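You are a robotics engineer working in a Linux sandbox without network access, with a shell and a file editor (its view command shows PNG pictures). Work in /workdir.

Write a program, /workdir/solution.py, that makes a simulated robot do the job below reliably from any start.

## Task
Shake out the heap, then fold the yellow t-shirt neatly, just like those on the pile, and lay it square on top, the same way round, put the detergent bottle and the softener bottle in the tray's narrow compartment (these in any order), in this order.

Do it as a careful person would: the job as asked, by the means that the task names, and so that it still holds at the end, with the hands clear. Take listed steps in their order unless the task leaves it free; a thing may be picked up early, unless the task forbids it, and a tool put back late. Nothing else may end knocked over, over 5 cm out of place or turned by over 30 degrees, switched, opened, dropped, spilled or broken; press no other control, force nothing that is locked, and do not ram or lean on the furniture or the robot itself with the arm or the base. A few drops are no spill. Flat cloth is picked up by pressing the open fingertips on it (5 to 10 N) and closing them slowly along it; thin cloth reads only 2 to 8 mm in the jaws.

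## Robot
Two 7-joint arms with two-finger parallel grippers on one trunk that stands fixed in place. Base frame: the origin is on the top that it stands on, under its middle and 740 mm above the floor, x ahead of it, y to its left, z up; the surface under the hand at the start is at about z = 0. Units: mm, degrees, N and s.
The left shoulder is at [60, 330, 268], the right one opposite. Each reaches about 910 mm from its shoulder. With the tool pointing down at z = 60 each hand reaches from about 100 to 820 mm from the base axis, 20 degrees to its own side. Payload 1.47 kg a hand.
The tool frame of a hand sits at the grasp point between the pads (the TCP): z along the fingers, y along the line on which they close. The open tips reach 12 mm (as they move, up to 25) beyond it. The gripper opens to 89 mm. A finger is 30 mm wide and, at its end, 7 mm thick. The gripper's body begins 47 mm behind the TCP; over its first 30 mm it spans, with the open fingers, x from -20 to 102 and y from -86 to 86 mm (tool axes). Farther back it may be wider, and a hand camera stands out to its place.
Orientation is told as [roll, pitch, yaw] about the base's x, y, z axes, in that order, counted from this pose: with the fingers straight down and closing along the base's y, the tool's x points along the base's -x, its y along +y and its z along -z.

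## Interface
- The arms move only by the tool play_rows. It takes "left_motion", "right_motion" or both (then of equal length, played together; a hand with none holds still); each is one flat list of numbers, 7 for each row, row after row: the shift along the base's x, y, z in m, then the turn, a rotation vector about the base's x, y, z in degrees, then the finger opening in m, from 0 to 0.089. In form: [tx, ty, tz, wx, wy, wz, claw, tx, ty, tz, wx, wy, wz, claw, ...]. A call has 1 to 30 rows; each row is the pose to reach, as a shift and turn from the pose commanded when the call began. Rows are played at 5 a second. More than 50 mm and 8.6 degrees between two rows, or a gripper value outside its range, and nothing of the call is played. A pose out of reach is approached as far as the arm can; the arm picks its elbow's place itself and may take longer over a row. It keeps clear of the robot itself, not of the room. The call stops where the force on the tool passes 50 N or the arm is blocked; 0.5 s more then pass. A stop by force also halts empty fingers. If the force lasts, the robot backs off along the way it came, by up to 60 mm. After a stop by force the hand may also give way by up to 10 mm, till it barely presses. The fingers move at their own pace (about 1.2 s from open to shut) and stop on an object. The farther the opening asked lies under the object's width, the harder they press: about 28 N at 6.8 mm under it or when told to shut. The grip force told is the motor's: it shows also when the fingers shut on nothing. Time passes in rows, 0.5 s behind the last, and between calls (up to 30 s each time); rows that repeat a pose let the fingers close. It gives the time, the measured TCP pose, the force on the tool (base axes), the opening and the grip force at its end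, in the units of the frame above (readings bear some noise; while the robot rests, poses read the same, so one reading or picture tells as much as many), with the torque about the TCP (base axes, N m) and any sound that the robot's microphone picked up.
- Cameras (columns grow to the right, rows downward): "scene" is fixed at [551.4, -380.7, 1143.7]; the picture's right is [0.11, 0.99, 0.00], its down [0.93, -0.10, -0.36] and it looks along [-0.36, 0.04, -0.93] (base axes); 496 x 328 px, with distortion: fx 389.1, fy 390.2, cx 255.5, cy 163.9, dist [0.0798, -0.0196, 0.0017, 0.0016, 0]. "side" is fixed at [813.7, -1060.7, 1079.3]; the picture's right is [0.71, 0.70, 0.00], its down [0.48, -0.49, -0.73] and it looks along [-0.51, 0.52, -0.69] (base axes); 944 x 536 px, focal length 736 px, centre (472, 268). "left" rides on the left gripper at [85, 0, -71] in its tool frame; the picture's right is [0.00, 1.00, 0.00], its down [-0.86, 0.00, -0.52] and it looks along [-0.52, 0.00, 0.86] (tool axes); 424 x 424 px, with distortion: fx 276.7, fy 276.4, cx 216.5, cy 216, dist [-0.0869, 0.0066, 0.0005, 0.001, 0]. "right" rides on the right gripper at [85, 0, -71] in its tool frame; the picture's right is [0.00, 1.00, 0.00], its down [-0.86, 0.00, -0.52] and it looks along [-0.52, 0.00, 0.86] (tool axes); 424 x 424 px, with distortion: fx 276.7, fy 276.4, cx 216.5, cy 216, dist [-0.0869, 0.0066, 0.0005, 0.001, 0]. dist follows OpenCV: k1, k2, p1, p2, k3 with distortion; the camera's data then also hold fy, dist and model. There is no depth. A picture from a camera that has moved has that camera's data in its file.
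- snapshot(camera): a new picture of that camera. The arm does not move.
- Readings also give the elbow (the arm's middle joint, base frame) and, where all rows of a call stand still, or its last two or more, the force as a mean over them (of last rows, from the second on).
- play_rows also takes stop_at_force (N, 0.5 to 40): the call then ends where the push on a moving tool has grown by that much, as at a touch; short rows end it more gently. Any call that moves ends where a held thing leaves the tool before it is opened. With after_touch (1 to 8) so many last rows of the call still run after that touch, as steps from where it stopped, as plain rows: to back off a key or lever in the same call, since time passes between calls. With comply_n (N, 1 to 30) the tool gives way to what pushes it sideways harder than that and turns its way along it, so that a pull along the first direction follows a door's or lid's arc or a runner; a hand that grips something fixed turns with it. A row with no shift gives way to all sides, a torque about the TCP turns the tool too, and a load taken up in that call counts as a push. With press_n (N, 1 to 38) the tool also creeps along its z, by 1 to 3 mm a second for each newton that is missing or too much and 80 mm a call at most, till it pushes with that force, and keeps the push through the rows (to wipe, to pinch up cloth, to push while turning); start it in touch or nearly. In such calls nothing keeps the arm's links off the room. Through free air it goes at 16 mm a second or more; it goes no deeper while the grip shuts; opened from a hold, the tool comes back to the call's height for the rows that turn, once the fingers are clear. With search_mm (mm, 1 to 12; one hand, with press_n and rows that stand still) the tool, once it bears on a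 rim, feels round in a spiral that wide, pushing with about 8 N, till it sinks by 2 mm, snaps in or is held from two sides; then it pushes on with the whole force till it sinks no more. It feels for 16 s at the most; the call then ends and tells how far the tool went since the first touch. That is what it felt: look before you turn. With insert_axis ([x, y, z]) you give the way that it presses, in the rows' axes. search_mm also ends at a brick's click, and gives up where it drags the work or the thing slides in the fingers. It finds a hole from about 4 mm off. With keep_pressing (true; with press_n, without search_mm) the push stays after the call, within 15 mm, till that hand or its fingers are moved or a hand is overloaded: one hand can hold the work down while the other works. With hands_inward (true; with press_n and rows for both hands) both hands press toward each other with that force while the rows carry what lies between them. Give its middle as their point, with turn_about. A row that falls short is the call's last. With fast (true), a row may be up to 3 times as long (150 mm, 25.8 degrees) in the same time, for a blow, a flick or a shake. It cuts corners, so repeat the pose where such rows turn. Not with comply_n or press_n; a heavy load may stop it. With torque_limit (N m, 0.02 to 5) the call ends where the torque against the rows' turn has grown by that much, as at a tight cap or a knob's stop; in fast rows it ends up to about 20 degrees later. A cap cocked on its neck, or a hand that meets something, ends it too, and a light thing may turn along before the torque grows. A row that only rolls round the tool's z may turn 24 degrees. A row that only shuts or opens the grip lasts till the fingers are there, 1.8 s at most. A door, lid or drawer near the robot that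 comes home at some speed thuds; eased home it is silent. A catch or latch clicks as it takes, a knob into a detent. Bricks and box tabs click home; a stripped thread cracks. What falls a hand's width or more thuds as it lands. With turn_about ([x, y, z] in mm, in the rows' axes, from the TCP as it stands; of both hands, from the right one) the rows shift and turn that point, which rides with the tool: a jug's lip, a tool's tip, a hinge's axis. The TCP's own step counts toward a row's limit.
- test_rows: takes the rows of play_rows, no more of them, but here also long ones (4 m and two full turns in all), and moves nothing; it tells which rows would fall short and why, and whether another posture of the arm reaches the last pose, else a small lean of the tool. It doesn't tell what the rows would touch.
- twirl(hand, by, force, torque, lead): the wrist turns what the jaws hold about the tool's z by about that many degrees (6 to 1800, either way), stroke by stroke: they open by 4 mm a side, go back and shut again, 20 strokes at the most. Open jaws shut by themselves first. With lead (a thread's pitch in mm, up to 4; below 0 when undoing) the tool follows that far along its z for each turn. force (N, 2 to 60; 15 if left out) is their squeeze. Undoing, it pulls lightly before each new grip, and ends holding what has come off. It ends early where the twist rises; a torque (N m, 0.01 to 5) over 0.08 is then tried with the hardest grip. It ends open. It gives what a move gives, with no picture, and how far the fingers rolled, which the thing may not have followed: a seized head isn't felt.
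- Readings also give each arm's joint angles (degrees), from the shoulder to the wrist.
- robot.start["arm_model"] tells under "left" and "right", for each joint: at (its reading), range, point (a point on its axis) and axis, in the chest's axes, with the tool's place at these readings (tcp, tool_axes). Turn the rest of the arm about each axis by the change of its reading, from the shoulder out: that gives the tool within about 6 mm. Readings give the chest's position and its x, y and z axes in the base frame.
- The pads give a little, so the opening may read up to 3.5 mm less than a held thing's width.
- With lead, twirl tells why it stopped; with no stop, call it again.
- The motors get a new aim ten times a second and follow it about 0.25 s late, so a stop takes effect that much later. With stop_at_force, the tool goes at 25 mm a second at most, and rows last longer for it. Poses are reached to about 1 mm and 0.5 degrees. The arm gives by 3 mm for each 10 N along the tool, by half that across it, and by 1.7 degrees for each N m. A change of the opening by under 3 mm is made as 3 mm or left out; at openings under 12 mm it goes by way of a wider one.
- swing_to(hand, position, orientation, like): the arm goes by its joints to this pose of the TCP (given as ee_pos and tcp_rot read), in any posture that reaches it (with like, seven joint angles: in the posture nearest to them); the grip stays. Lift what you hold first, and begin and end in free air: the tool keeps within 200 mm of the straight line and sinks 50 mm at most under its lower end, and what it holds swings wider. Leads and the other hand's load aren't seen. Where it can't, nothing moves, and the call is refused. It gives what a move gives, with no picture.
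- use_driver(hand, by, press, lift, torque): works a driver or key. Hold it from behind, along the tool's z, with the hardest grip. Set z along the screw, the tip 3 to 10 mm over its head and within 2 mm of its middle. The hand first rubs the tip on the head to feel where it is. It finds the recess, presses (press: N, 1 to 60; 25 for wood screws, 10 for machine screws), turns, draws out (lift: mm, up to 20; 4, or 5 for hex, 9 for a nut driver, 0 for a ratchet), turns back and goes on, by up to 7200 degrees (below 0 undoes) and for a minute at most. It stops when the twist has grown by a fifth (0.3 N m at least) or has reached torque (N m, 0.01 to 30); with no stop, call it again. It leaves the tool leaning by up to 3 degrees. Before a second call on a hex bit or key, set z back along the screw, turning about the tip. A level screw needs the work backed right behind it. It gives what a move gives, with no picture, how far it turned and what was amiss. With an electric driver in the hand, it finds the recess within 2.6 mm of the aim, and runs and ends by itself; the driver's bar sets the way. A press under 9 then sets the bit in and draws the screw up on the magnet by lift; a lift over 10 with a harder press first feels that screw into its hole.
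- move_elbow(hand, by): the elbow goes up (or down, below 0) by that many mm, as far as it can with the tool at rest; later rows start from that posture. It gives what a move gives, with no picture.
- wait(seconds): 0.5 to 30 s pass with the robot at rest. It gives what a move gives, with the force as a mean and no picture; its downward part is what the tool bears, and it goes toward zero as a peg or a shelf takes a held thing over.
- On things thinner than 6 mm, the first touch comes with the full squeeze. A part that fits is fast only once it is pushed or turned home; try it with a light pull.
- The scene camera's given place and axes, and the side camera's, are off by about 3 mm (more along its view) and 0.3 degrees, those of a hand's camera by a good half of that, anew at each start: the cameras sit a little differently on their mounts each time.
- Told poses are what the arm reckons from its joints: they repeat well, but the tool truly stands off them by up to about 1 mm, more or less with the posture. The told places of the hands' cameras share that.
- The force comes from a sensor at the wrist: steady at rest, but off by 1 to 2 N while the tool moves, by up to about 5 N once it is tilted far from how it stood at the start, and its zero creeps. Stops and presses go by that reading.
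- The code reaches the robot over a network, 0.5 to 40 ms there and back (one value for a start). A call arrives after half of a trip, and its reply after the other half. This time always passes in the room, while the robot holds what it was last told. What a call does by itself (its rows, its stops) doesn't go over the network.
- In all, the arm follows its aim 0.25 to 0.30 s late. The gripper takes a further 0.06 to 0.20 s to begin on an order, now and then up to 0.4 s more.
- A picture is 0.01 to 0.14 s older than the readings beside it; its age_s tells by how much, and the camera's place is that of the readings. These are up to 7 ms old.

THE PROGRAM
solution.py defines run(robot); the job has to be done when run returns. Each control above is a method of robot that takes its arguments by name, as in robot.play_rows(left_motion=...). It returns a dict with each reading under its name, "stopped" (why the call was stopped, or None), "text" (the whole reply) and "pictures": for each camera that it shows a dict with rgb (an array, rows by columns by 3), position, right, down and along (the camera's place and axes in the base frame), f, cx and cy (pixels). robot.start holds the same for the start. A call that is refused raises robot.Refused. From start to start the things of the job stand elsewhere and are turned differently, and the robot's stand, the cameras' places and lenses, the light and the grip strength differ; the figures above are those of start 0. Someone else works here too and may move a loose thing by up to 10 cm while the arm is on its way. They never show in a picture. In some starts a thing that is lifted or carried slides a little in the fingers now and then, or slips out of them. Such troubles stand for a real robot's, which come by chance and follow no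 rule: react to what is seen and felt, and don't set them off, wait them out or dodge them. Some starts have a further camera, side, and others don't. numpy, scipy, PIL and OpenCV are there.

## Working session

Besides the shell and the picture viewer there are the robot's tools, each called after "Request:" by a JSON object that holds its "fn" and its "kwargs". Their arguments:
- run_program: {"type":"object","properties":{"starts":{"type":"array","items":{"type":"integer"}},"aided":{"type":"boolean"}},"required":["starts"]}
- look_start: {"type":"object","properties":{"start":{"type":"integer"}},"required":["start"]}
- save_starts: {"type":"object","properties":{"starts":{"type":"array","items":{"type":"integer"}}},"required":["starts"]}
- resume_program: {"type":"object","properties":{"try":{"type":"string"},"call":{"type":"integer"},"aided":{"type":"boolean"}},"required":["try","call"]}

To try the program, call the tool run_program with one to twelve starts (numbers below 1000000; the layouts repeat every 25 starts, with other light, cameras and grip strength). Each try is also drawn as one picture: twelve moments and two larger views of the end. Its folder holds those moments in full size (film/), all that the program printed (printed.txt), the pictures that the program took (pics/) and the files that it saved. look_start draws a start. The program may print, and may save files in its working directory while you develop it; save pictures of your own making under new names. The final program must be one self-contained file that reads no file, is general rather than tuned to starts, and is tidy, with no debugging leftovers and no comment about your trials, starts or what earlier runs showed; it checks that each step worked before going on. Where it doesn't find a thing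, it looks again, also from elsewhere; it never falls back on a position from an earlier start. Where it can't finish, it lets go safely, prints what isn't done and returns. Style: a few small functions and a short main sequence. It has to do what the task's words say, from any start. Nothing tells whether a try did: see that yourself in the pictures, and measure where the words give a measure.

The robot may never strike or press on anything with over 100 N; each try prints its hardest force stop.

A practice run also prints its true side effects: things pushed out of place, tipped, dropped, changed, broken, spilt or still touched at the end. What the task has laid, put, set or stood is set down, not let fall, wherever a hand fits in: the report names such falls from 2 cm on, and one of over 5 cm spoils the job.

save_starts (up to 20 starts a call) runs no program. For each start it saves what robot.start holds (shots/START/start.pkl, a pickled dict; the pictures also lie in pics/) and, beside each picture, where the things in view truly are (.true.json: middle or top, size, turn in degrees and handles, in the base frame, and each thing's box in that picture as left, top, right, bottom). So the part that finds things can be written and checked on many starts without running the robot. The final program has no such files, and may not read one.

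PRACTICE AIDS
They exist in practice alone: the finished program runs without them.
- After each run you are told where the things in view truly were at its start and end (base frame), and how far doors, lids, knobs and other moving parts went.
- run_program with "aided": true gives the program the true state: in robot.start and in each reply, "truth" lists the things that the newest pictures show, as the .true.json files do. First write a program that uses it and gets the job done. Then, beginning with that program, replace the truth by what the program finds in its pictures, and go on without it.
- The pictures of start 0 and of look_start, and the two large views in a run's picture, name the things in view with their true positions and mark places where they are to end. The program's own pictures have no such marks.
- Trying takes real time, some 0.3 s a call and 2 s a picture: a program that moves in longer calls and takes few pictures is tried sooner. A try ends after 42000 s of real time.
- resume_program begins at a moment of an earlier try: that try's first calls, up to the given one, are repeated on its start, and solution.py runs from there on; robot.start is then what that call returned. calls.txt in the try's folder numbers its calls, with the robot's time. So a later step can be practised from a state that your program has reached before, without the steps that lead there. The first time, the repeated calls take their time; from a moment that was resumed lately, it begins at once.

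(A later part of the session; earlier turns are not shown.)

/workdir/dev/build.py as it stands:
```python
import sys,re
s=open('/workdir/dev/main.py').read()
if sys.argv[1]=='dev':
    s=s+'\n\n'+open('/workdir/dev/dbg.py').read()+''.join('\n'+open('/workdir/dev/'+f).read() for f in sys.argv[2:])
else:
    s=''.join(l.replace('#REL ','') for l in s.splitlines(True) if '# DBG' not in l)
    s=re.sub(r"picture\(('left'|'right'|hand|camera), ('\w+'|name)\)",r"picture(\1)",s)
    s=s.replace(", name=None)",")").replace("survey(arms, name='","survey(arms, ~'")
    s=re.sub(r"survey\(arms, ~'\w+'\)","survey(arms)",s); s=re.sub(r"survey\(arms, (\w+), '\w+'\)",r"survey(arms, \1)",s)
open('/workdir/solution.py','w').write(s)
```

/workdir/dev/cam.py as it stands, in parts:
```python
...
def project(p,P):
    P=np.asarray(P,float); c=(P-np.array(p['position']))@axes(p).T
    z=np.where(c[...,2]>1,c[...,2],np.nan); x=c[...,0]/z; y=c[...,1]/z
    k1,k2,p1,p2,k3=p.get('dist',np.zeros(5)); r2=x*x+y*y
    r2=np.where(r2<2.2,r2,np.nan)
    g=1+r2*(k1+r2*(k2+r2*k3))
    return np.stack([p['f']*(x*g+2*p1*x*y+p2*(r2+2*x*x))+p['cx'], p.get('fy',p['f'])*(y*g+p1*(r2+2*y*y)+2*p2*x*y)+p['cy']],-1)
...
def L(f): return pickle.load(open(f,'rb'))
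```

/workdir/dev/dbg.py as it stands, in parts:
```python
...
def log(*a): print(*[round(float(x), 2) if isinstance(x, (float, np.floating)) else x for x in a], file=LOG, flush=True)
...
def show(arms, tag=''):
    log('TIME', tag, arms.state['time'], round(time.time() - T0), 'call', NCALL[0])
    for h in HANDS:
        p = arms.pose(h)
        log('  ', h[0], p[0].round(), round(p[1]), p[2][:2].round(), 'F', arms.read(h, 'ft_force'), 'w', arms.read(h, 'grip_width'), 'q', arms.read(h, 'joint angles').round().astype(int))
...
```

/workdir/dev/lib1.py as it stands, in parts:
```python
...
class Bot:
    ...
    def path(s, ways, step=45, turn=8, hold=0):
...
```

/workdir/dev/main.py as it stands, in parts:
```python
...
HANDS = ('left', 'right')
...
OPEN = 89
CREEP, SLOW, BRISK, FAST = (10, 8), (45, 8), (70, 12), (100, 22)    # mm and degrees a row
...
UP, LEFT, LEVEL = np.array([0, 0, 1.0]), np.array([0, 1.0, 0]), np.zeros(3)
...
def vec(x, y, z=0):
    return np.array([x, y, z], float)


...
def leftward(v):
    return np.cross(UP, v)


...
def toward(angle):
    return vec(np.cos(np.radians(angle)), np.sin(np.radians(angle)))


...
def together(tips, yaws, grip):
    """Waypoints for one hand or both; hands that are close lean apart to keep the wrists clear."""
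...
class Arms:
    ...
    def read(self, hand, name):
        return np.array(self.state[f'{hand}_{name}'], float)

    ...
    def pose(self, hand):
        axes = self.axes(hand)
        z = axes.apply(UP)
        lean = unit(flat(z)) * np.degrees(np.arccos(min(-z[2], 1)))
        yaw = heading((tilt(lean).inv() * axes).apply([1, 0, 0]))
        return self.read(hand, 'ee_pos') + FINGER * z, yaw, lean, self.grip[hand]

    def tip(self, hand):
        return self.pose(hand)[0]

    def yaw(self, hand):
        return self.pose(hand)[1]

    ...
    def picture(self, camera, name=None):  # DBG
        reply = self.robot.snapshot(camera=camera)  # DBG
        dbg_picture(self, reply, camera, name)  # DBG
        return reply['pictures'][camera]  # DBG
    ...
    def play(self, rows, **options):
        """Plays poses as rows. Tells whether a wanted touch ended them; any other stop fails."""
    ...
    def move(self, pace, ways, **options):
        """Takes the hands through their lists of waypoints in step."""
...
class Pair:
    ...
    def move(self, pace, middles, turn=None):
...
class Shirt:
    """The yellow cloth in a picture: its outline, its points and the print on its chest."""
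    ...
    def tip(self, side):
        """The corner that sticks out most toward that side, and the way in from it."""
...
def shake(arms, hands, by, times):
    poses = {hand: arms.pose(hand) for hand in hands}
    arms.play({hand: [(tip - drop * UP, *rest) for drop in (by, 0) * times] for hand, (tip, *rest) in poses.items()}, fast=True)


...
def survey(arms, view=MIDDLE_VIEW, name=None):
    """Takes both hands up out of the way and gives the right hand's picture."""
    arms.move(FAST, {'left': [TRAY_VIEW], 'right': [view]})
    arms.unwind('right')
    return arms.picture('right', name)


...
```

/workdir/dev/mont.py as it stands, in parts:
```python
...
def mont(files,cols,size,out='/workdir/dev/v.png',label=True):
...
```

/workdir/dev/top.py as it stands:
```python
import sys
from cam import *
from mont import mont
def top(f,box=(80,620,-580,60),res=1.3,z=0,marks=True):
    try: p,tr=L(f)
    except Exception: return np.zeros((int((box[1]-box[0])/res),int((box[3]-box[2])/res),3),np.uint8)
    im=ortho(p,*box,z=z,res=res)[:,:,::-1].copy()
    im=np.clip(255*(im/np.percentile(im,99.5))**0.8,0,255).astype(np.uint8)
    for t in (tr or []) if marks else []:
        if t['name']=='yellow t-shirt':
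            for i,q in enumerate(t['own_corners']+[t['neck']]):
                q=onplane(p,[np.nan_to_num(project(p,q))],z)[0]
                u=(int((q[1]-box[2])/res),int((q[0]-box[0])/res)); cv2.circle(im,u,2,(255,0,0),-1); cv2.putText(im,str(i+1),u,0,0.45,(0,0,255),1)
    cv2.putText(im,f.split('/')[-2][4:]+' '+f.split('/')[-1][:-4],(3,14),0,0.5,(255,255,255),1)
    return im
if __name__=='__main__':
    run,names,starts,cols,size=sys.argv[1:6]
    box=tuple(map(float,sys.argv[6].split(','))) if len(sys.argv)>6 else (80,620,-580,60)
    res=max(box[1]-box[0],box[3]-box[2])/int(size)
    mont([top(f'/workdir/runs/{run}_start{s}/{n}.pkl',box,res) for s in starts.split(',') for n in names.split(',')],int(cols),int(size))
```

View /workdir/dev/v.png

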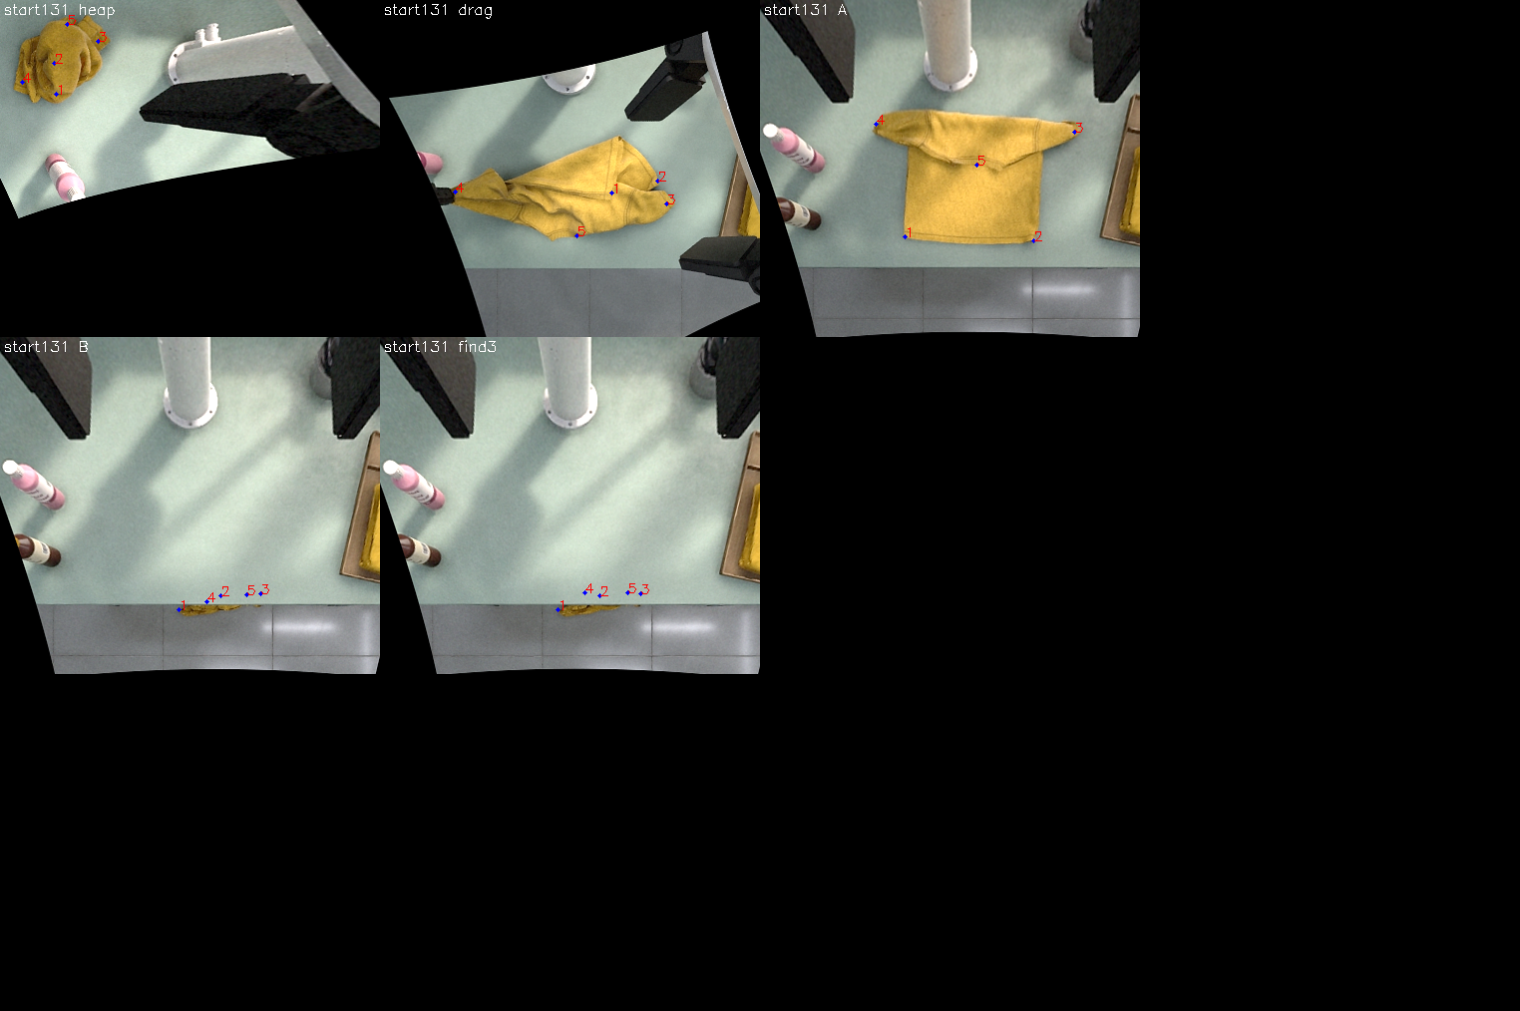

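```bash
cd /workdir/dev; grep -A2 -E "TIME (hem up|laid B)" ../runs/020_start131/log.txt | cut -c1-130; grep -A2 -E "TIME (laid B)" ../runs/020_start12[567]/log.txt | cut -c22-130; ls ../runs/020_start131/film; sed -n 30,39p ../runs/020_start131/calls.txt | tr '\n' ';'; echo; for f in ../runs/0{11,13,20}_start*/log.txt; do echo -n "${f:8:12} "; grep -m1 "^TRUTH hem_side" $f | sed 's/.*\], \(\[[^[]*\]\)\] {.*/\1/' | tr '\n' ' '; grep -m1 "^TRUTH B " $f | sed 's/TRUTH B \[\(\[[^[]*\], \[[^[]*\]\).*\], \(\[[^[]*\]\)\] {.*/\1 \2/'; done
```

```text
TIME hem up 64.8 1230 call 33
   l [ 190. -143.  471.] 90 [ 1. -1.] F [ 0.1 -0.2 -0.4] w 2.4 q [ 70  14   6  53  -2 112 166]
   r [ 190. -365.  471.] -90 [-31.   9.] F [0.  0.1 0.1] w 2.8 q [-48 -29  20  97   1 142  56]
--
TIME laid B 68.9 1316 call 35
   l [ 635. -144.   20.] 90 [ 8. -6.] F [-0.1 -0.2 -0.2] w 2.4 q [ 42  62  -5  55   6  54 127]
   r [ 634. -366.   21.] -89 [-0. -0.] F [-0.4 -0.3  0.1] w 2.8 q [-34  40  36 101 -30  49 105]
log.txt:TIME laid B 69.4 1291 call 34
log.txt-   l [ 634. -145.   21.] 90 [ 7. -6.] F [ 0.   0.1 -0.4] w 4.0 q [ 36  63   6  52  -6  56 132]
log.txt-   r [ 635. -367.   21.] -89 [-0. -0.] F [-0.4  0.   0.1] w 2.8 q [-29  38  29 101 -24  48 101]

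log.txt:TIME laid B 68.0 1286 call 34
log.txt-   l [ 636. -144.   21.] 90 [ 7. -6.] F [ 0.1 -0.2  0.2] w 2.4 q [ 37  64   5  50  -5  57 131]
log.txt-   r [ 635. -365.   20.] -90 [-0.  0.] F [ 0.1 -0.1 -0.3] w 2.9 q [-29  38  29 101 -24  47 102]

log.txt:TIME laid B 75.2 1456 call 34
log.txt-   l [ 635. -143.   20.] 90 [ 7. -6.] F [-0.1 -0.3 -0.1] w 1.9 q [ 38  63   3  53  -3  55 130]
log.txt-   r [ 635. -366.   20.] -91 [-0.  0.] F [-0.1  0.1  0.3] w 3.0 q [-31  38  31 101 -26  48 103]
00_0s.png
01_11s.png
02_34s.png
03_45s.png
04_58s.png
05_69s.png
06_86s.png
07_98s.png
08_112s.png
09_131s.png
10_158s.png
11_174s.png
30 57.5 s play_rows;31 60.7 s play_rows;32 62.8 s play_rows;33 64.8 s play_rows;34 64.8 s snapshot;35 68.9 s play_rows;36 71.1 s play_rows;37 72.3 s play_rows;38 74.1 s play_rows;39 74.1 s snapshot;
011_start50/ [166, -257, 57] [549, -405, -121], [564, -101, -115] [235, -255, 2]
011_start51/ [227, -242, 36] [550, -406, -109], [561, -104, -104] [221, -251, 2]
011_start52/ [177, -249, 54] [552, -404, -118], [561, -106, -117] [239, -251, 7]
011_start53/ [227, -247, 48] [645, -398, 1], [651, -103, -7] [224, -249, 2]
011_start54/ [176, -248, 49] [650, -400, 0], [655, -109, -3] [231, -245, 3]
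011_start55/ [230, -234, 42] [634, -375, 2], [652, -116, 14] [221, -248, 2]
011_start56/ [219, -228, 57] [553, -406, -110], [553, -99, -120] [233, -236, 2]
011_start57/ 011_start58/ [177, -249, 60] [647, -407, -10], [656, -99, 0] [237, -250, 2]
011_start59/ [167, -260, 45] [552, -408, -113], [554, -105, -113] [228, -254, 2]
011_start60/ [184, -234, 53] [557, -402, -112], [561, -99, -115] [236, -234, 6]
011_start61/ [226, -258, 57] [543, -408, -112], [552, -109, -115] [229, -253, 2]
013_start57/ [168, -247, 54] [648, -412, 0], [646, -101, -19] [232, -250, 2]
013_start87/ [221, -242, 47] [648, -406, 1], [653, -129, 0] [225, -246, 2]
013_start88/ [168, -250, 57] [644, -402, -15], [658, -104, 6] [235, -250, 2]
013_start89/ [169, -231, 51] [650, -402, 0], [658, -97, 6] [234, -235, 2]
013_start90/ [218, -252, 44] [556, -408, -110], [553, -105, -112] [225, -252, 2]
013_start91/ [231, -247, 60] [645, -414, -12], [645, -100, -19] [230, -249, 2]
013_start92/ [229, -244, 47] [550, -405, -109], [558, -103, -109] [223, -243, 2]
013_start93/ [171, -250, 37] [550, -409, -114], [552, -108, -120] [231, -248, 3]
013_start94/ [175, -252, 51] [653, -406, -6], [653, -104, -6] [230, -256, 2]
013_start95/ [169, -235, 49] [649, -403, -1], [656, -109, 4] [231, -238, 2]
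013_start96/ [235, -234, 56] [551, -410, -111], [554, -104, -121] [231, -241, 2]
013_start97/ [239, -234, 55] [551, -405, -111], [551, -108, -117] [232, -244, 2]
020_start123 [148, -254, 46] [653, -322, -57], [650, -52, -29] [267, -231, 2]
020_start124 [234, -233, 51] [642, -378, -2], [650, -106, -14] [228, -245, 2]
020_start125 [230, -253, 63] [550, -409, -116], [554, -103, -118] [233, -250, 3]
020_start126 [154, -245, 45] [559, -368, -190], [547, -70, -193] [305, -219, 2]
020_start127 [155, -266, 52] [548, -407, -116], [555, -111, -108] [228, -265, 2]
020_start128 [223, -265, 58] [638, -403, -14], [651, -107, -4] [228, -264, 2]
020_start129 [175, -225, 47] [642, -397, -10], [657, -98, 2] [235, -228, 2]
020_start130 [234, -267, 57] [643, -405, -13], [653, -108, -1] [228, -269, 2]
020_start131 [223, -239, 44] [529, -453, -731], [457, -228, -738] [451, -85, -720]
020_start133 [231, -246, 49] [649, -403, 0], [653, -108, -3] [223, -249, 2]
020_start134 [219, -234, 58] [554, -407, -110], [556, -102, -120] [232, -238, 2]
020_start135 [228, -246, 62] [552, -405, -120], [560, -103, -117] [236, -248, 2]
```

```bash
cd /workdir/dev; ls ../runs/020_start131/pics | grep png | head -20 | tr '\n' ' '; for s in 123 126 131 125; do echo; echo $s; sed -n 33,40p ../runs/020_start$s/calls.txt | cut -c1-20| tr '\n' ';'; grep -E "^(CHECK|halve|stack|FAILED)" ../runs/020_start$s/log.txt | cut -c1-120; done; python3 - <<'EOF'
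from top import *
ims=[top(f'/workdir/runs/020_start{s}/B.pkl',(100,700,-560,40),600/420) for s in (123,126)]
ims.append(cv2.imread('/workdir/runs/020_start131/film/05_69s.png'))
mont(ims,3,480)
EOF
```

```text
000_left.png 000_right.png 000_scene.png 000_side.png 002_right.png 004_right.png 007_right.png 018_left.png 034_right.png 044_side.png 051_right.png 053_right.png 055_right.png 056_left.png 076_right.png 078_right.png 086_left.png 093_right.png 096_right.png 097_left.png 
123
33 64.9 s snapshot;34 69.3 s play_rows;35 71.4 s play_rows;36 73.4 s play_rows;37 75.8 s play_rows;38 75.8 s snapshot;39 78.2 s play_rows;40 79.3 s play_rows;halve 0.97 [ 254. -234.    0.] 8.0 [ 478.3 -213.2    0. ] 311.81 [141.    6.4   0. ]
stack 0.93 [ 273.4 -238.1    0. ] -0.0 228.63 -3.89 316.0
CHECK [-12.7  -1.2  -2.   -1.6] print [-10.5  -7.4]
CHECK [-11.   -2.8  -1.2   5.4] print [-7.3 -7.6]

126
33 63.8 s snapshot;34 68.0 s play_rows;35 70.2 s play_rows;36 72.1 s play_rows;37 74.6 s play_rows;38 74.6 s snapshot;39 77.0 s play_rows;40 78.8 s play_rows;halve 0.93 [ 298. -222.    0.] 4.0 [ 523.5 -220.8    0. ] 314.63 [143.4  -5.5   0. ]
stack 0.96 [ 272.9 -238.2    0. ] -0.0 227.14 -1.79 314.0
CHECK [-12.9   2.8  -1.1  -3.1] print [-12.8  -1.9]
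CHECK [-6.6 -0.3  1.8  3.3] print [-9.7 -4.1]

131
33 64.8 s play_rows;34 64.8 s snapshot;35 68.9 s play_rows;36 71.1 s play_rows;37 72.3 s play_rows;38 74.1 s play_rows;39 74.1 s snapshot;40 74.9 s play_rows;FAILED the front of the shirt does not show
FAILED the fingers do not catch the cloth

125
33 65.2 s snapshot;34 69.4 s play_rows;35 71.6 s play_rows;36 73.6 s play_rows;37 76.0 s play_rows;38 76.0 s snapshot;39 78.7 s play_rows;40 79.8 s play_rows;halve 0.98 [ 222. -248.    0.] 2.0 [ 447.3 -253.2    0. ] 314.79 [140.  -10.3   0. ]
stack 0.96 [ 273.6 -233.4    0. ] -1.0 228.53 -2.63 318.11
CHECK [-1.6  3.5  2.1 -3.6] print [-13.   -4.3]
CHECK [ 0.3  0.9  3.3 -0.2] print [-11.6  -2.9]
FAILED stopped in row 7 (right hand): the held thing left the tool; the commanded pose is now the measured one
FAILED stopped in row 1 (right hand): the held thing left the tool; the commanded pose is now the measured one
FAILED stopped in row 25 (right hand): the held thing left the tool; the commanded pose is now the measured one
FAILED stopped in row 6 (right hand): the held thing left the tool; the commanded pose is now the measured one
```

View /workdir/dev/v.png

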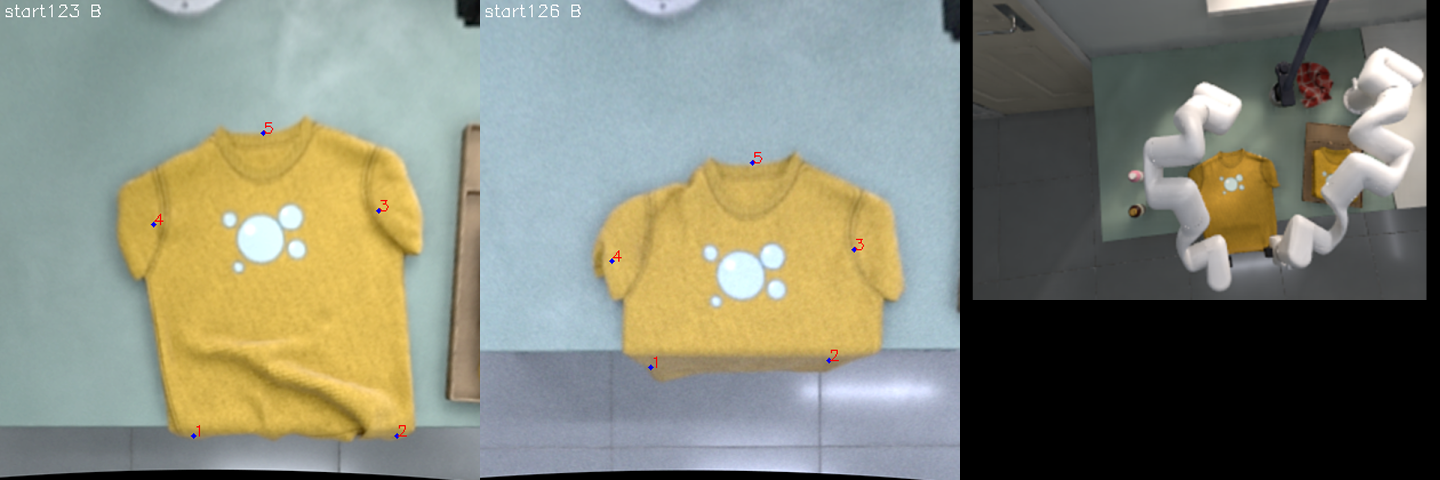

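```bash
cd /workdir/dev; cat > rel1.py <<'EOF'
def exp(arms):
    arms.grip.update(left=0, right=0)
    def snap(tag):
        show(arms, tag)
        for c in ('side', 'right', 'left'): arms.picture(c, c)
    snap('start')
    arms.move(SLOW, {hand: [(None, None, None, 30)] for hand in HANDS}); snap('open')
    away = vec(-20, 0, 130)
    tips, yaws = {hand: arms.tip(hand) + away for hand in HANDS}, {hand: arms.yaw(hand) for hand in HANDS}
    arms.move(BRISK, {hand: [(arms.tip(hand) + 35 * UP, None, None, None), pose] for hand, pose in together(tips, yaws, 30).items()}); snap('up')
    survey(arms); snap('survey')
STEPS = exp,
EOF
python3 build.py dev rel1.py
```

```text
(no output)
```

Request:
{"fn": "resume_program", "kwargs": {"try": "020_start131", "call": 35, "aided": true}}

```text
start 131: the program ran to its end; ended at 77 s after 19 calls; force stops 0; side effects: offer tee on the floor; picture: runs/021_start131/film.png
truly, at the start (base frame, mm): yellow t-shirt middle [44.0, -648.0, 32.0], its own corners (two of the hem, then the upper outer ends) [[123.0, -647.0, 1.0], [50.0, -652.0, 1.0], [-2.0, -548.0, 1.0], [96.0, -727.0, 1.0]], the middle of its top edge [-39.0, -622.0, 5.0], 21% lying open; detergent bottle middle [423.0, -660.0, 64.0], turned 79.0 degrees; tray's narrow compartment top [198.0, 204.0, 4.0], turned 78.0 degrees; softener bottle middle [287.0, -651.0, 64.0], turned 97.0 degrees; folded yellow t-shirt middle [366.0, 168.0, 35.0], turned 78.0 degrees; folded yellow t-shirt middle [360.0, 174.0, 14.0], turned 77.0 degrees; brown offer tray middle [324.0, 176.0, 8.0], turned 78.0 degrees
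truly, at the end (base frame, mm): yellow t-shirt middle [490.0, -205.0, -721.0], its own corners (two of the hem, then the upper outer ends) [[538.0, -461.0, -736.0], [468.0, -237.0, -739.0], [426.0, -11.0, -730.0], [470.0, -292.0, -709.0]], the middle of its top edge [431.0, -86.0, -706.0], 25% lying open; detergent bottle middle [423.0, -660.0, 64.0], turned 79.0 degrees; tray's narrow compartment top [198.0, 204.0, 4.0], turned 78.0 degrees; softener bottle middle [287.0, -651.0, 64.0], turned 97.0 degrees; folded yellow t-shirt middle [366.0, 168.0, 35.0], turned 78.0 degrees; folded yellow t-shirt middle [360.0, 174.0, 14.0], turned 77.0 degrees; brown offer tray middle [324.0, 176.0, 8.0], turned 78.0 degrees
```

```bash
cd /workdir/dev; grep -E "^(TIME|   [lr]|TRUTH side)" ../runs/021_start131/log.txt | cut -c1-140; python3 - <<'EOF'
from cam import *
from mont import mont
ims=[]
for c in ('side','right'):
  for k in ('','2','3','4'):
    p,tr=L(f'/workdir/runs/021_start131/{c}{k}.pkl'); im=p['rgb'][:,:,::-1]
    if c=='side':
        u,v=project(p,[560,-260,30]).astype(int); v=min(max(v,170),im.shape[0]-170); u=min(max(u,170),im.shape[1]-170); im=im[v-170:v+170,u-170:u+170]
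    ims.append(im.copy())
mont(ims,4,370)
EOF
```

```text
TIME start 68.9 1044 call 0
   l [ 635. -145.   20.] 90 [ 8. -6.] F [-0.1 -0.2 -0.2] w 2.4 q [ 42  62  -5  55   6  54 127]
   r [ 634. -366.   21.] -89 [-0. -0.] F [-0.4 -0.3  0.1] w 2.8 q [-34  40  36 101 -30  49 105]
TRUTH side [[642, -379, 3], [644, -128, 25], [348, -108, 3], [326, -412, 1], [224, -245, 2]] {'top_z': 36.0, 'lies_open': 0.88}
TIME open 71.2 1077 call 4
   l [ 634. -145.   20.] 90 [ 8. -6.] F [-0.3 -0.1 -0.2] w 29.6 q [ 42  62  -5  55   6  54 127]
   r [ 634. -366.   19.] -89 [-0. -0.] F [0.2 0.  0.1] w 30.0 q [-34  40  35 101 -30  49 105]
TRUTH side [[572, -394, -108], [657, -127, 26], [351, -106, 3], [328, -412, 1], [227, -243, 2]] {'top_z': 33.0, 'lies_open': 0.84}
TIME up 73.2 1100 call 8
   l [ 615. -145.  149.] 90 [ 7. -6.] F [-0.1 -0.1 -0.4] w 29.6 q [ 43  52  -6  52   5  68 129]
   r [ 615. -365.  150.] -89 [0. 0.] F [-0.1  0.  -0.2] w 30.0 q [-41  25  43 101 -19  61  98]
TRUTH side [[625, -297, -103], [637, -128, 155], [370, -97, 4], [372, -398, 1], [257, -236, 2]] {'top_z': 161.0, 'lies_open': 0.77}
TIME survey 75.0 1123 call 13
   l [415. 155. 365.] 0 [14.  0.] F [ 0.   0.2 -0.1] w 88.8 q [ 40 -26  -6 119 -12  75  35]
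   r [ 481. -280.  463.] 0 [ 4. -0.] F [-0.8  0.2  0.4] w 88.8 q [-49 -11  47  82   8 101   0]
TRUTH side [[536, -461, -731], [468, -237, -738], [427, -11, -729], [497, -288, -702], [443, -79, -706]] {'top_z': -685.0, 'lies_open': 0.24
TIME final 76.7 1147 call 19
   l [415. 154. 364.] 0 [14.  1.] F [ 0.  -0.2 -0.4] w 88.4 q [ 39 -26  -6 119 -12  76  36]
   r [ 482. -280.  463.] 0 [4. 0.] F [-0.2 -0.1  0.3] w 88.8 q [-49 -10  48  81   7 102   0]
```

View /workdir/dev/v.png

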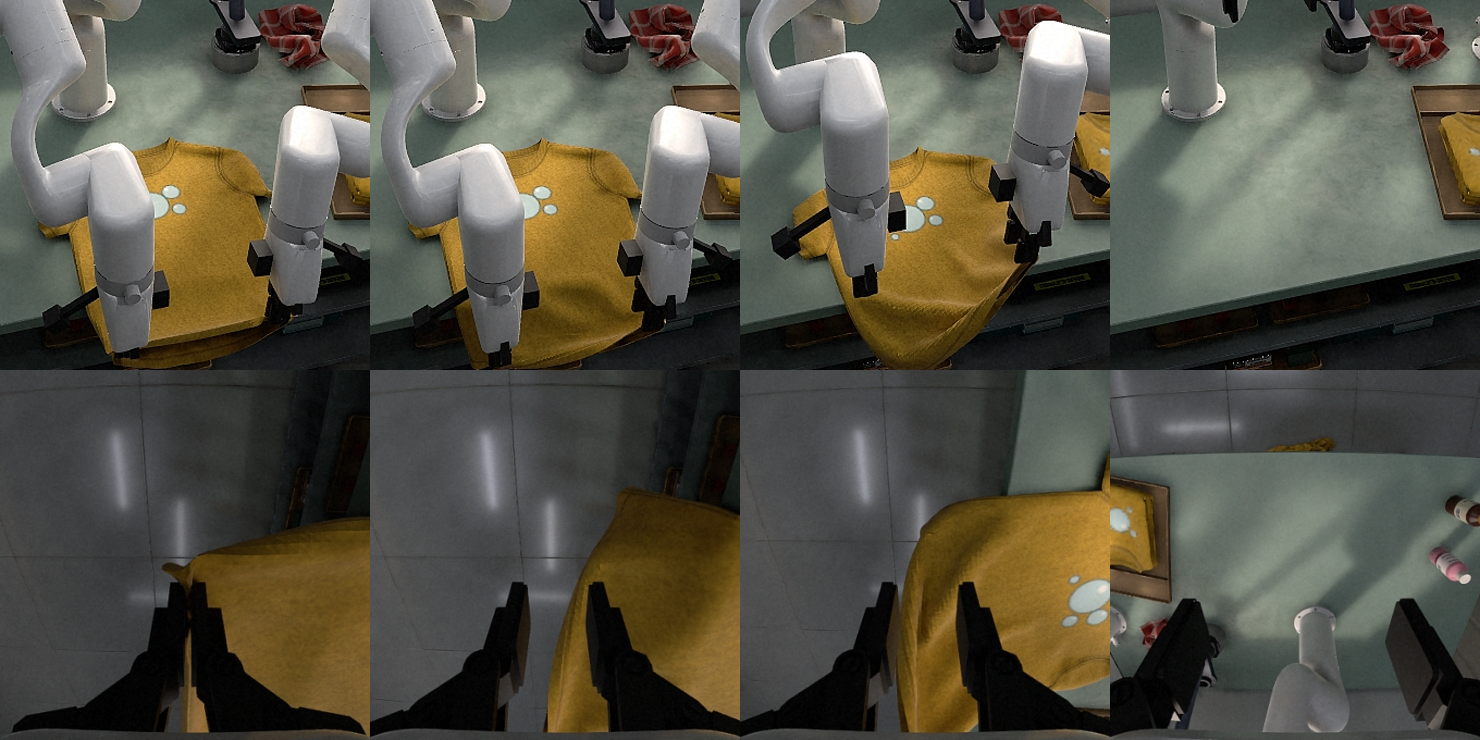

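```bash
cd /workdir/dev; python3 - <<'EOF'
from cam import *
from mont import mont
ims=[]
for k in ('','2','3'):
    p,tr=L(f'/workdir/runs/021_start131/left{k}.pkl'); im=p['rgb'][190:424,95:329,::-1]; ims.append(np.clip(255*(cv2.resize(im,None,fx=2,fy=2,interpolation=cv2.INTER_CUBIC)/160.)**.7,0,255).astype(np.uint8))
mont(ims,3,468)
EOF
```

```text
(no output)
```

View /workdir/dev/v.png

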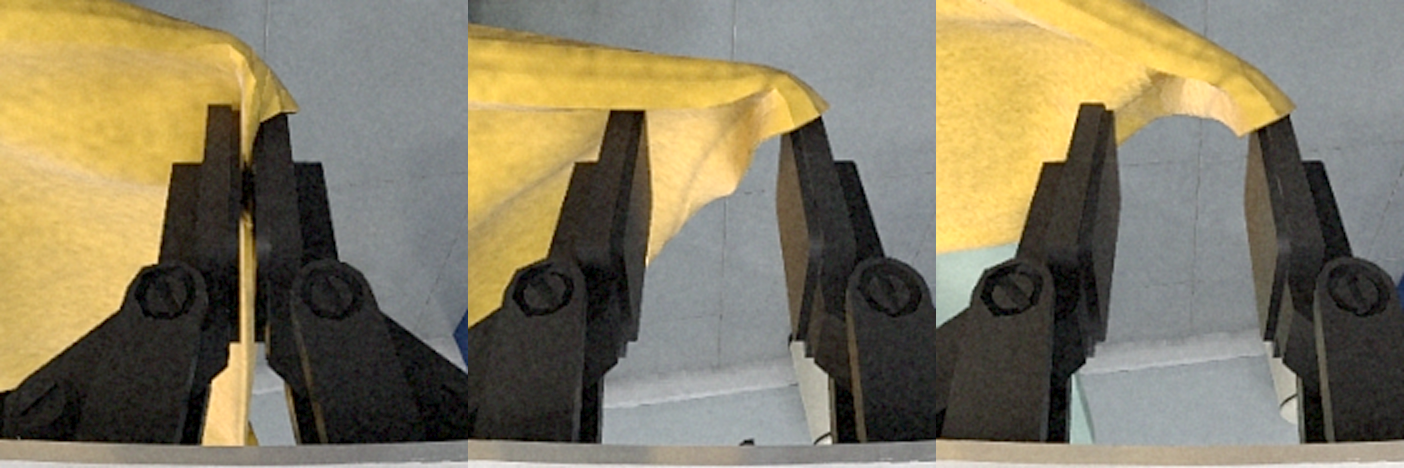

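```bash
cd /workdir/dev; cat > hs.py <<'EOF'
import sys,glob,re,os
from cam import *
g={'log':lambda *a:0}; exec(open('main.py').read(),g); globals().update({k:v for k,v in g.items() if k not in('project',)})
for d in sorted(glob.glob('/workdir/runs/0[12][013]_start*')):
    if not os.path.exists(d+'/B.pkl'): continue
    L_=open(d+'/log.txt').read().split('\n'); i=next(k for k,l in enumerate(L_) if l.startswith('TIME hem up'))
    j=max(k for k in range(i) if L_[k].startswith('TIME pinched')); name=[l.split()[1] for l in L_[:j] if l.startswith('PIC A')][-1]
    sh=Shirt(L(f'{d}/{name}.pkl')[0]); out=[]
    for l,l2 in zip(L_[j+1:j+3],L_[i+1:i+3]):
        v=[float(x) for x in re.findall(r'-?\d+\.?\d*',l)]; tip=vec(v[0],v[1]); dn=toward(v[3]+90); dn=dn*np.sign(dn[0])
        q=sh.points-tip; m=abs(q@leftward(dn))<15
        out.append('edge %4.1f w %.1f/%s'%(np.percentile(q[m]@dn,99.5),v[9],l2.split(' w ')[1].split()[0]))
    print(d[14:],*out,'<<<' if d[-3:] in('123','126','131') else '',sep='  ')
EOF
python3 hs.py
```

```text
011_start50  edge  7.5 w 3.2/2.9  edge 10.4 w 3.8/3.5  
011_start51  edge  7.0 w 1.9/1.9  edge  7.0 w 2.4/2.4  
011_start52  edge  9.0 w 3.6/3.2  edge  7.0 w 4.0/3.6  
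011_start53  edge 11.6 w 3.5/3.2  edge  6.3 w 3.5/3.5  
011_start54  edge  9.2 w 3.9/2.3  edge  7.1 w 3.9/3.7  
011_start55  edge  7.7 w 2.3/2.3  edge  5.7 w 3.1/2.7  
011_start56  edge  8.7 w 3.5/3.5  edge  6.1 w 3.2/3.2  
011_start58  edge 11.0 w 4.0/4.0  edge  7.0 w 4.0/3.6  
011_start59  edge  6.3 w 2.8/2.8  edge  6.2 w 2.8/2.8  
011_start60  edge  9.7 w 3.8/3.8  edge 11.2 w 3.5/3.1  
011_start61  edge  5.9 w 3.1/2.9  edge  8.4 w 4.0/3.6  
013_start57  edge  9.7 w 3.5/3.1  edge  9.2 w 2.7/2.7  
013_start87  edge  9.7 w 2.4/2.4  edge  7.4 w 4.4/2.7  
013_start88  edge  7.0 w 2.9/2.9  edge 11.0 w 3.6/3.6  
013_start89  edge 11.0 w 2.7/2.3  edge  6.0 w 3.5/3.1  
013_start90  edge  9.9 w 2.7/2.7  edge  7.7 w 3.7/3.7  
013_start91  edge 10.5 w 3.2/3.2  edge  8.2 w 3.2/3.2  
013_start92  edge  7.0 w 3.2/2.9  edge  9.0 w 3.5/3.5  
013_start93  edge  6.9 w 3.6/2.0  edge  7.5 w 2.8/2.8  
013_start94  edge  8.7 w 2.8/2.8  edge 10.3 w 4.0/3.2  
013_start95  edge  8.0 w 3.1/2.8  edge  6.0 w 3.9/3.9  
013_start96  edge 11.0 w 3.7/3.7  edge  5.0 w 3.7/3.7  
013_start97  edge  7.0 w 4.1/3.6  edge  9.0 w 3.2/2.8  
020_start123  edge 10.7 w 3.2/3.2  edge  8.7 w 3.6/3.6  <<<
020_start124  edge  7.0 w 3.2/3.2  edge 11.0 w 3.7/3.2  
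020_start125  edge  8.7 w 4.0/4.0  edge  7.9 w 3.2/3.2  
020_start126  edge  8.8 w 4.4/2.4  edge  5.5 w 3.3/2.9  <<<
020_start127  edge  9.0 w 2.2/1.9  edge 11.0 w 3.3/3.0  
020_start128  edge 10.4 w 3.0/3.0  edge  9.4 w 3.4/3.0  
020_start129  edge 12.2 w 3.2/2.8  edge  9.6 w 4.1/2.4  
020_start130  edge  6.0 w 2.3/2.0  edge  8.0 w 3.9/3.5  
020_start131  edge  5.7 w 2.4/2.4  edge  7.2 w 3.2/2.8  <<<
020_start133  edge 10.0 w 2.8/2.8  edge  5.0 w 3.6/3.6  
020_start134  edge  8.0 w 3.1/3.1  edge  9.0 w 4.3/4.0  
020_start135  edge  9.9 w 3.8/3.5  edge  9.0 w 3.8/3.5  
```

```bash
cd /workdir/dev; cat > rel1.py <<'EOF'
def exp(arms):
    arms.grip.update(left=0, right=0)
    def snap(tag):
        show(arms, tag); arms.picture('side', 'side')
    arms.move(SLOW, {hand: [(None, None, None, 30)] for hand in HANDS})
    arms.move(BRISK, {hand: [(arms.tip(hand) + vec(-10, 0, 45), None, None, None)] for hand in HANDS}); snap('up45')
    poses = {hand: arms.pose(hand) for hand in HANDS}
    arms.play({hand: [(tip + vec(-30, 0, rise), *rest) for rise in (80, 80, 0, 0, 80, 80)] for hand, (tip, *rest) in poses.items()}, fast=True); snap('flick')
    arms.move(SLOW, {hand: [(None, None, None, OPEN)] for hand in HANDS}); snap('wide')
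    arms.move(BRISK, {hand: [(arms.tip(hand) + vec(-120, 0, 100), None, None, None)] for hand in HANDS}); snap('in')
    shake(arms, HANDS, 90, 2); snap('shake')
STEPS = exp,
EOF
python3 build.py dev rel1.py
```

```text
(no output)
```

Request:
{"fn": "resume_program", "kwargs": {"try": "020_start131", "call": 35, "aided": true}}

```text
start 131: the program ran to its end; ended at 83 s after 14 calls; force stops 0; side effects: none; picture: runs/022_start131/film.png
truly, at the start (base frame, mm): yellow t-shirt middle [44.0, -648.0, 32.0], its own corners (two of the hem, then the upper outer ends) [[123.0, -647.0, 1.0], [50.0, -652.0, 1.0], [-2.0, -548.0, 1.0], [96.0, -727.0, 1.0]], the middle of its top edge [-39.0, -622.0, 5.0], 21% lying open; detergent bottle middle [423.0, -660.0, 64.0], turned 79.0 degrees; tray's narrow compartment top [198.0, 204.0, 4.0], turned 78.0 degrees; softener bottle middle [287.0, -651.0, 64.0], turned 97.0 degrees; folded yellow t-shirt middle [366.0, 168.0, 35.0], turned 78.0 degrees; folded yellow t-shirt middle [360.0, 174.0, 14.0], turned 77.0 degrees; brown offer tray middle [324.0, 176.0, 8.0], turned 78.0 degrees
truly, at the end (base frame, mm): yellow t-shirt middle [462.0, -225.0, -29.0], its own corners (two of the hem, then the upper outer ends) [[550.0, -376.0, -180.0], [557.0, -72.0, -179.0], [414.0, -85.0, 4.0], [395.0, -388.0, 1.0]], the middle of its top edge [292.0, -218.0, 2.0], 57% lying open; detergent bottle middle [423.0, -660.0, 64.0], turned 79.0 degrees; tray's narrow compartment top [198.0, 204.0, 4.0], turned 78.0 degrees; softener bottle middle [287.0, -651.0, 64.0], turned 97.0 degrees; folded yellow t-shirt middle [366.0, 168.0, 35.0], turned 78.0 degrees; folded yellow t-shirt middle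 [360.0, 174.0, 14.0], turned 77.0 degrees; brown offer tray middle [324.0, 176.0, 8.0], turned 78.0 degrees
```

```bash
cd /workdir/dev; d=$(ls -d ../runs/*_start131 | tail -1); grep -E "^(TIME|   l|TRUTH side)" $d/log.txt | cut -c1-130; echo; grep -E "^(MOVED|FAILED|   r|standing soft|PIC near)" ../runs/020_start134/log.txt | tail -n +8 | head -48 | cut -c1-100 | tail -26
```

```text
TIME up45 72.6 116 call 2
   l [ 624. -145.   62.] 90 [ 8. -6.] F [-0.1 -0.2 -0.2] w 29.6 q [ 43  56  -6  59   5  56 128]
TRUTH side [[589, -384, -101], [646, -128, 68], [352, -106, 3], [329, -412, 1], [227, -242, 2]] {'top_z': 74.0, 'lies_open': 0.85}
TIME flick 75.2 149 call 4
   l [ 594. -145.  145.] 90 [ 8. -6.] F [-0.1 -0.2 -0.4] w 29.6 q [ 46  45  -6  64   5  61 130]
TRUTH side [[592, -318, -97], [617, -128, 151], [353, -104, 4], [346, -407, 1], [236, -243, 2]] {'top_z': 153.0, 'lies_open': 0.78
TIME wide 77.0 175 call 6
   l [ 594. -145.  145.] 90 [ 8. -6.] F [-0.1 -0.3 -0.4] w 88.4 q [ 46  45  -6  64   5  61 130]
TRUTH side [[603, -264, -110], [644, -126, 167], [384, -89, 4], [383, -392, 1], [269, -228, 2]] {'top_z': 169.0, 'lies_open': 0.73
TIME in 79.0 207 call 8
   l [ 475. -145.  244.] 90 [ 8. -6.] F [-0.2 -0.2 -0.2] w 88.4 q [ 55  22  -7  84   1  64 138]
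TRUTH side [[552, -376, -180], [584, -76, -175], [414, -85, 4], [395, -388, 1], [292, -218, 2]] {'top_z': 26.0, 'lies_open': 0.58}
TIME shake 80.4 231 call 10
   l [ 474. -145.  240.] 90 [ 7. -6.] F [-0.7 -0.9 -4.4] w 88.4 q [ 55  22  -6  84   1  64 139]
TRUTH side [[549, -376, -180], [555, -73, -180], [414, -85, 4], [395, -388, 1], [292, -218, 2]] {'top_z': 26.0, 'lies_open': 0.56}
TIME final 82.8 248 call 14
   l [415. 153. 369.] 0 [14.  0.] F [-0.3 -0.2 -0.1] w 88.4 q [ 50 -27 -14 118 -15  77  39]

FAILED stopped in row 20 (right hand): the held thing left the tool; the commanded pose is now the m
   r [ 437. -344.  102.] 63 [0. 0.] F [-0.3  0.1  0.1] w 39.7 q [-11  -9   9 145   2  44 -67]
standing softener bottle 1.0 [ 290.6 -656.9    0. ]
PIC near3 call 123
   r [ 437. -346.   68.] -90 [0. 0.] F [ 0.1 -0.2  0.4] w 46.5 q [-36  -5  34 147   6  38  83]
MOVED detergent bottle [ 436. -345.   64.] [ 300. -100.   95.] 0
   r [209. 192.  75.] 87 [ 0. -0.] F [ 0.1  0.2 -1.8] w 46.5 q [ 28  34  53 108 -33  55   9]
   r [209. 192.  75.] 87 [ 0. -0.] F [ 0.1  0.2 -1.8] w 46.5 q [ 28  34  53 108 -33  55   9]
MOVED detergent bottle [ 300. -100.   95.] [209. 191.  68.] 0
PIC near4 call 134
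standing softener bottle 1.0 [ 290.6 -656.9    0. ]
standing softener bottle 0.03 [122. 112.   0.]
PIC near5 call 139
standing softener bottle 1.0 [ 288. -662.    0.]
   r [ 288. -661.   69.] -90 [-0.  0.] F [-0.7  0.3  2.4] w 46.8 q [-46   0 -10 141   0  39  35]
   r [ 406. -404.  103.] 90 [-0.  0.] F [-0.1  0.   0.1] w 39.7 q [ -21  -14    9  149    3   45 -10
FAILED stopped in row 30 (right hand): the held thing left the tool; the commanded pose is now the m
   r [ 406. -404.  103.] 90 [-0.  0.] F [-0.1  0.   0.1] w 39.7 q [ -21  -14    9  149    3   45 -10
MOVED softener bottle [ 287. -659.   64.] [ 362. -498.   64.] 0
standing softener bottle 1.0 [ 365. -498.    0.]
standing softener bottle 0.01 [122. 112.   0.]
PIC near6 call 150
standing softener bottle 1.0 [ 362.7 -500.7    0. ]
   r [ 362. -500.   68.] -90 [-0. -0.] F [ 0.  -0.1  0.3] w 46.8 q [-55 -11  27 152   8  38  55]
MOVED softener bottle [ 362. -498.   64.] [ 300. -102.   99.] 0
   r [200.  -3. 102.] 87 [-0. -0.] F [0.  0.  0.1] w 39.7 q [  8 -24  59 147  27  50 -41]
```

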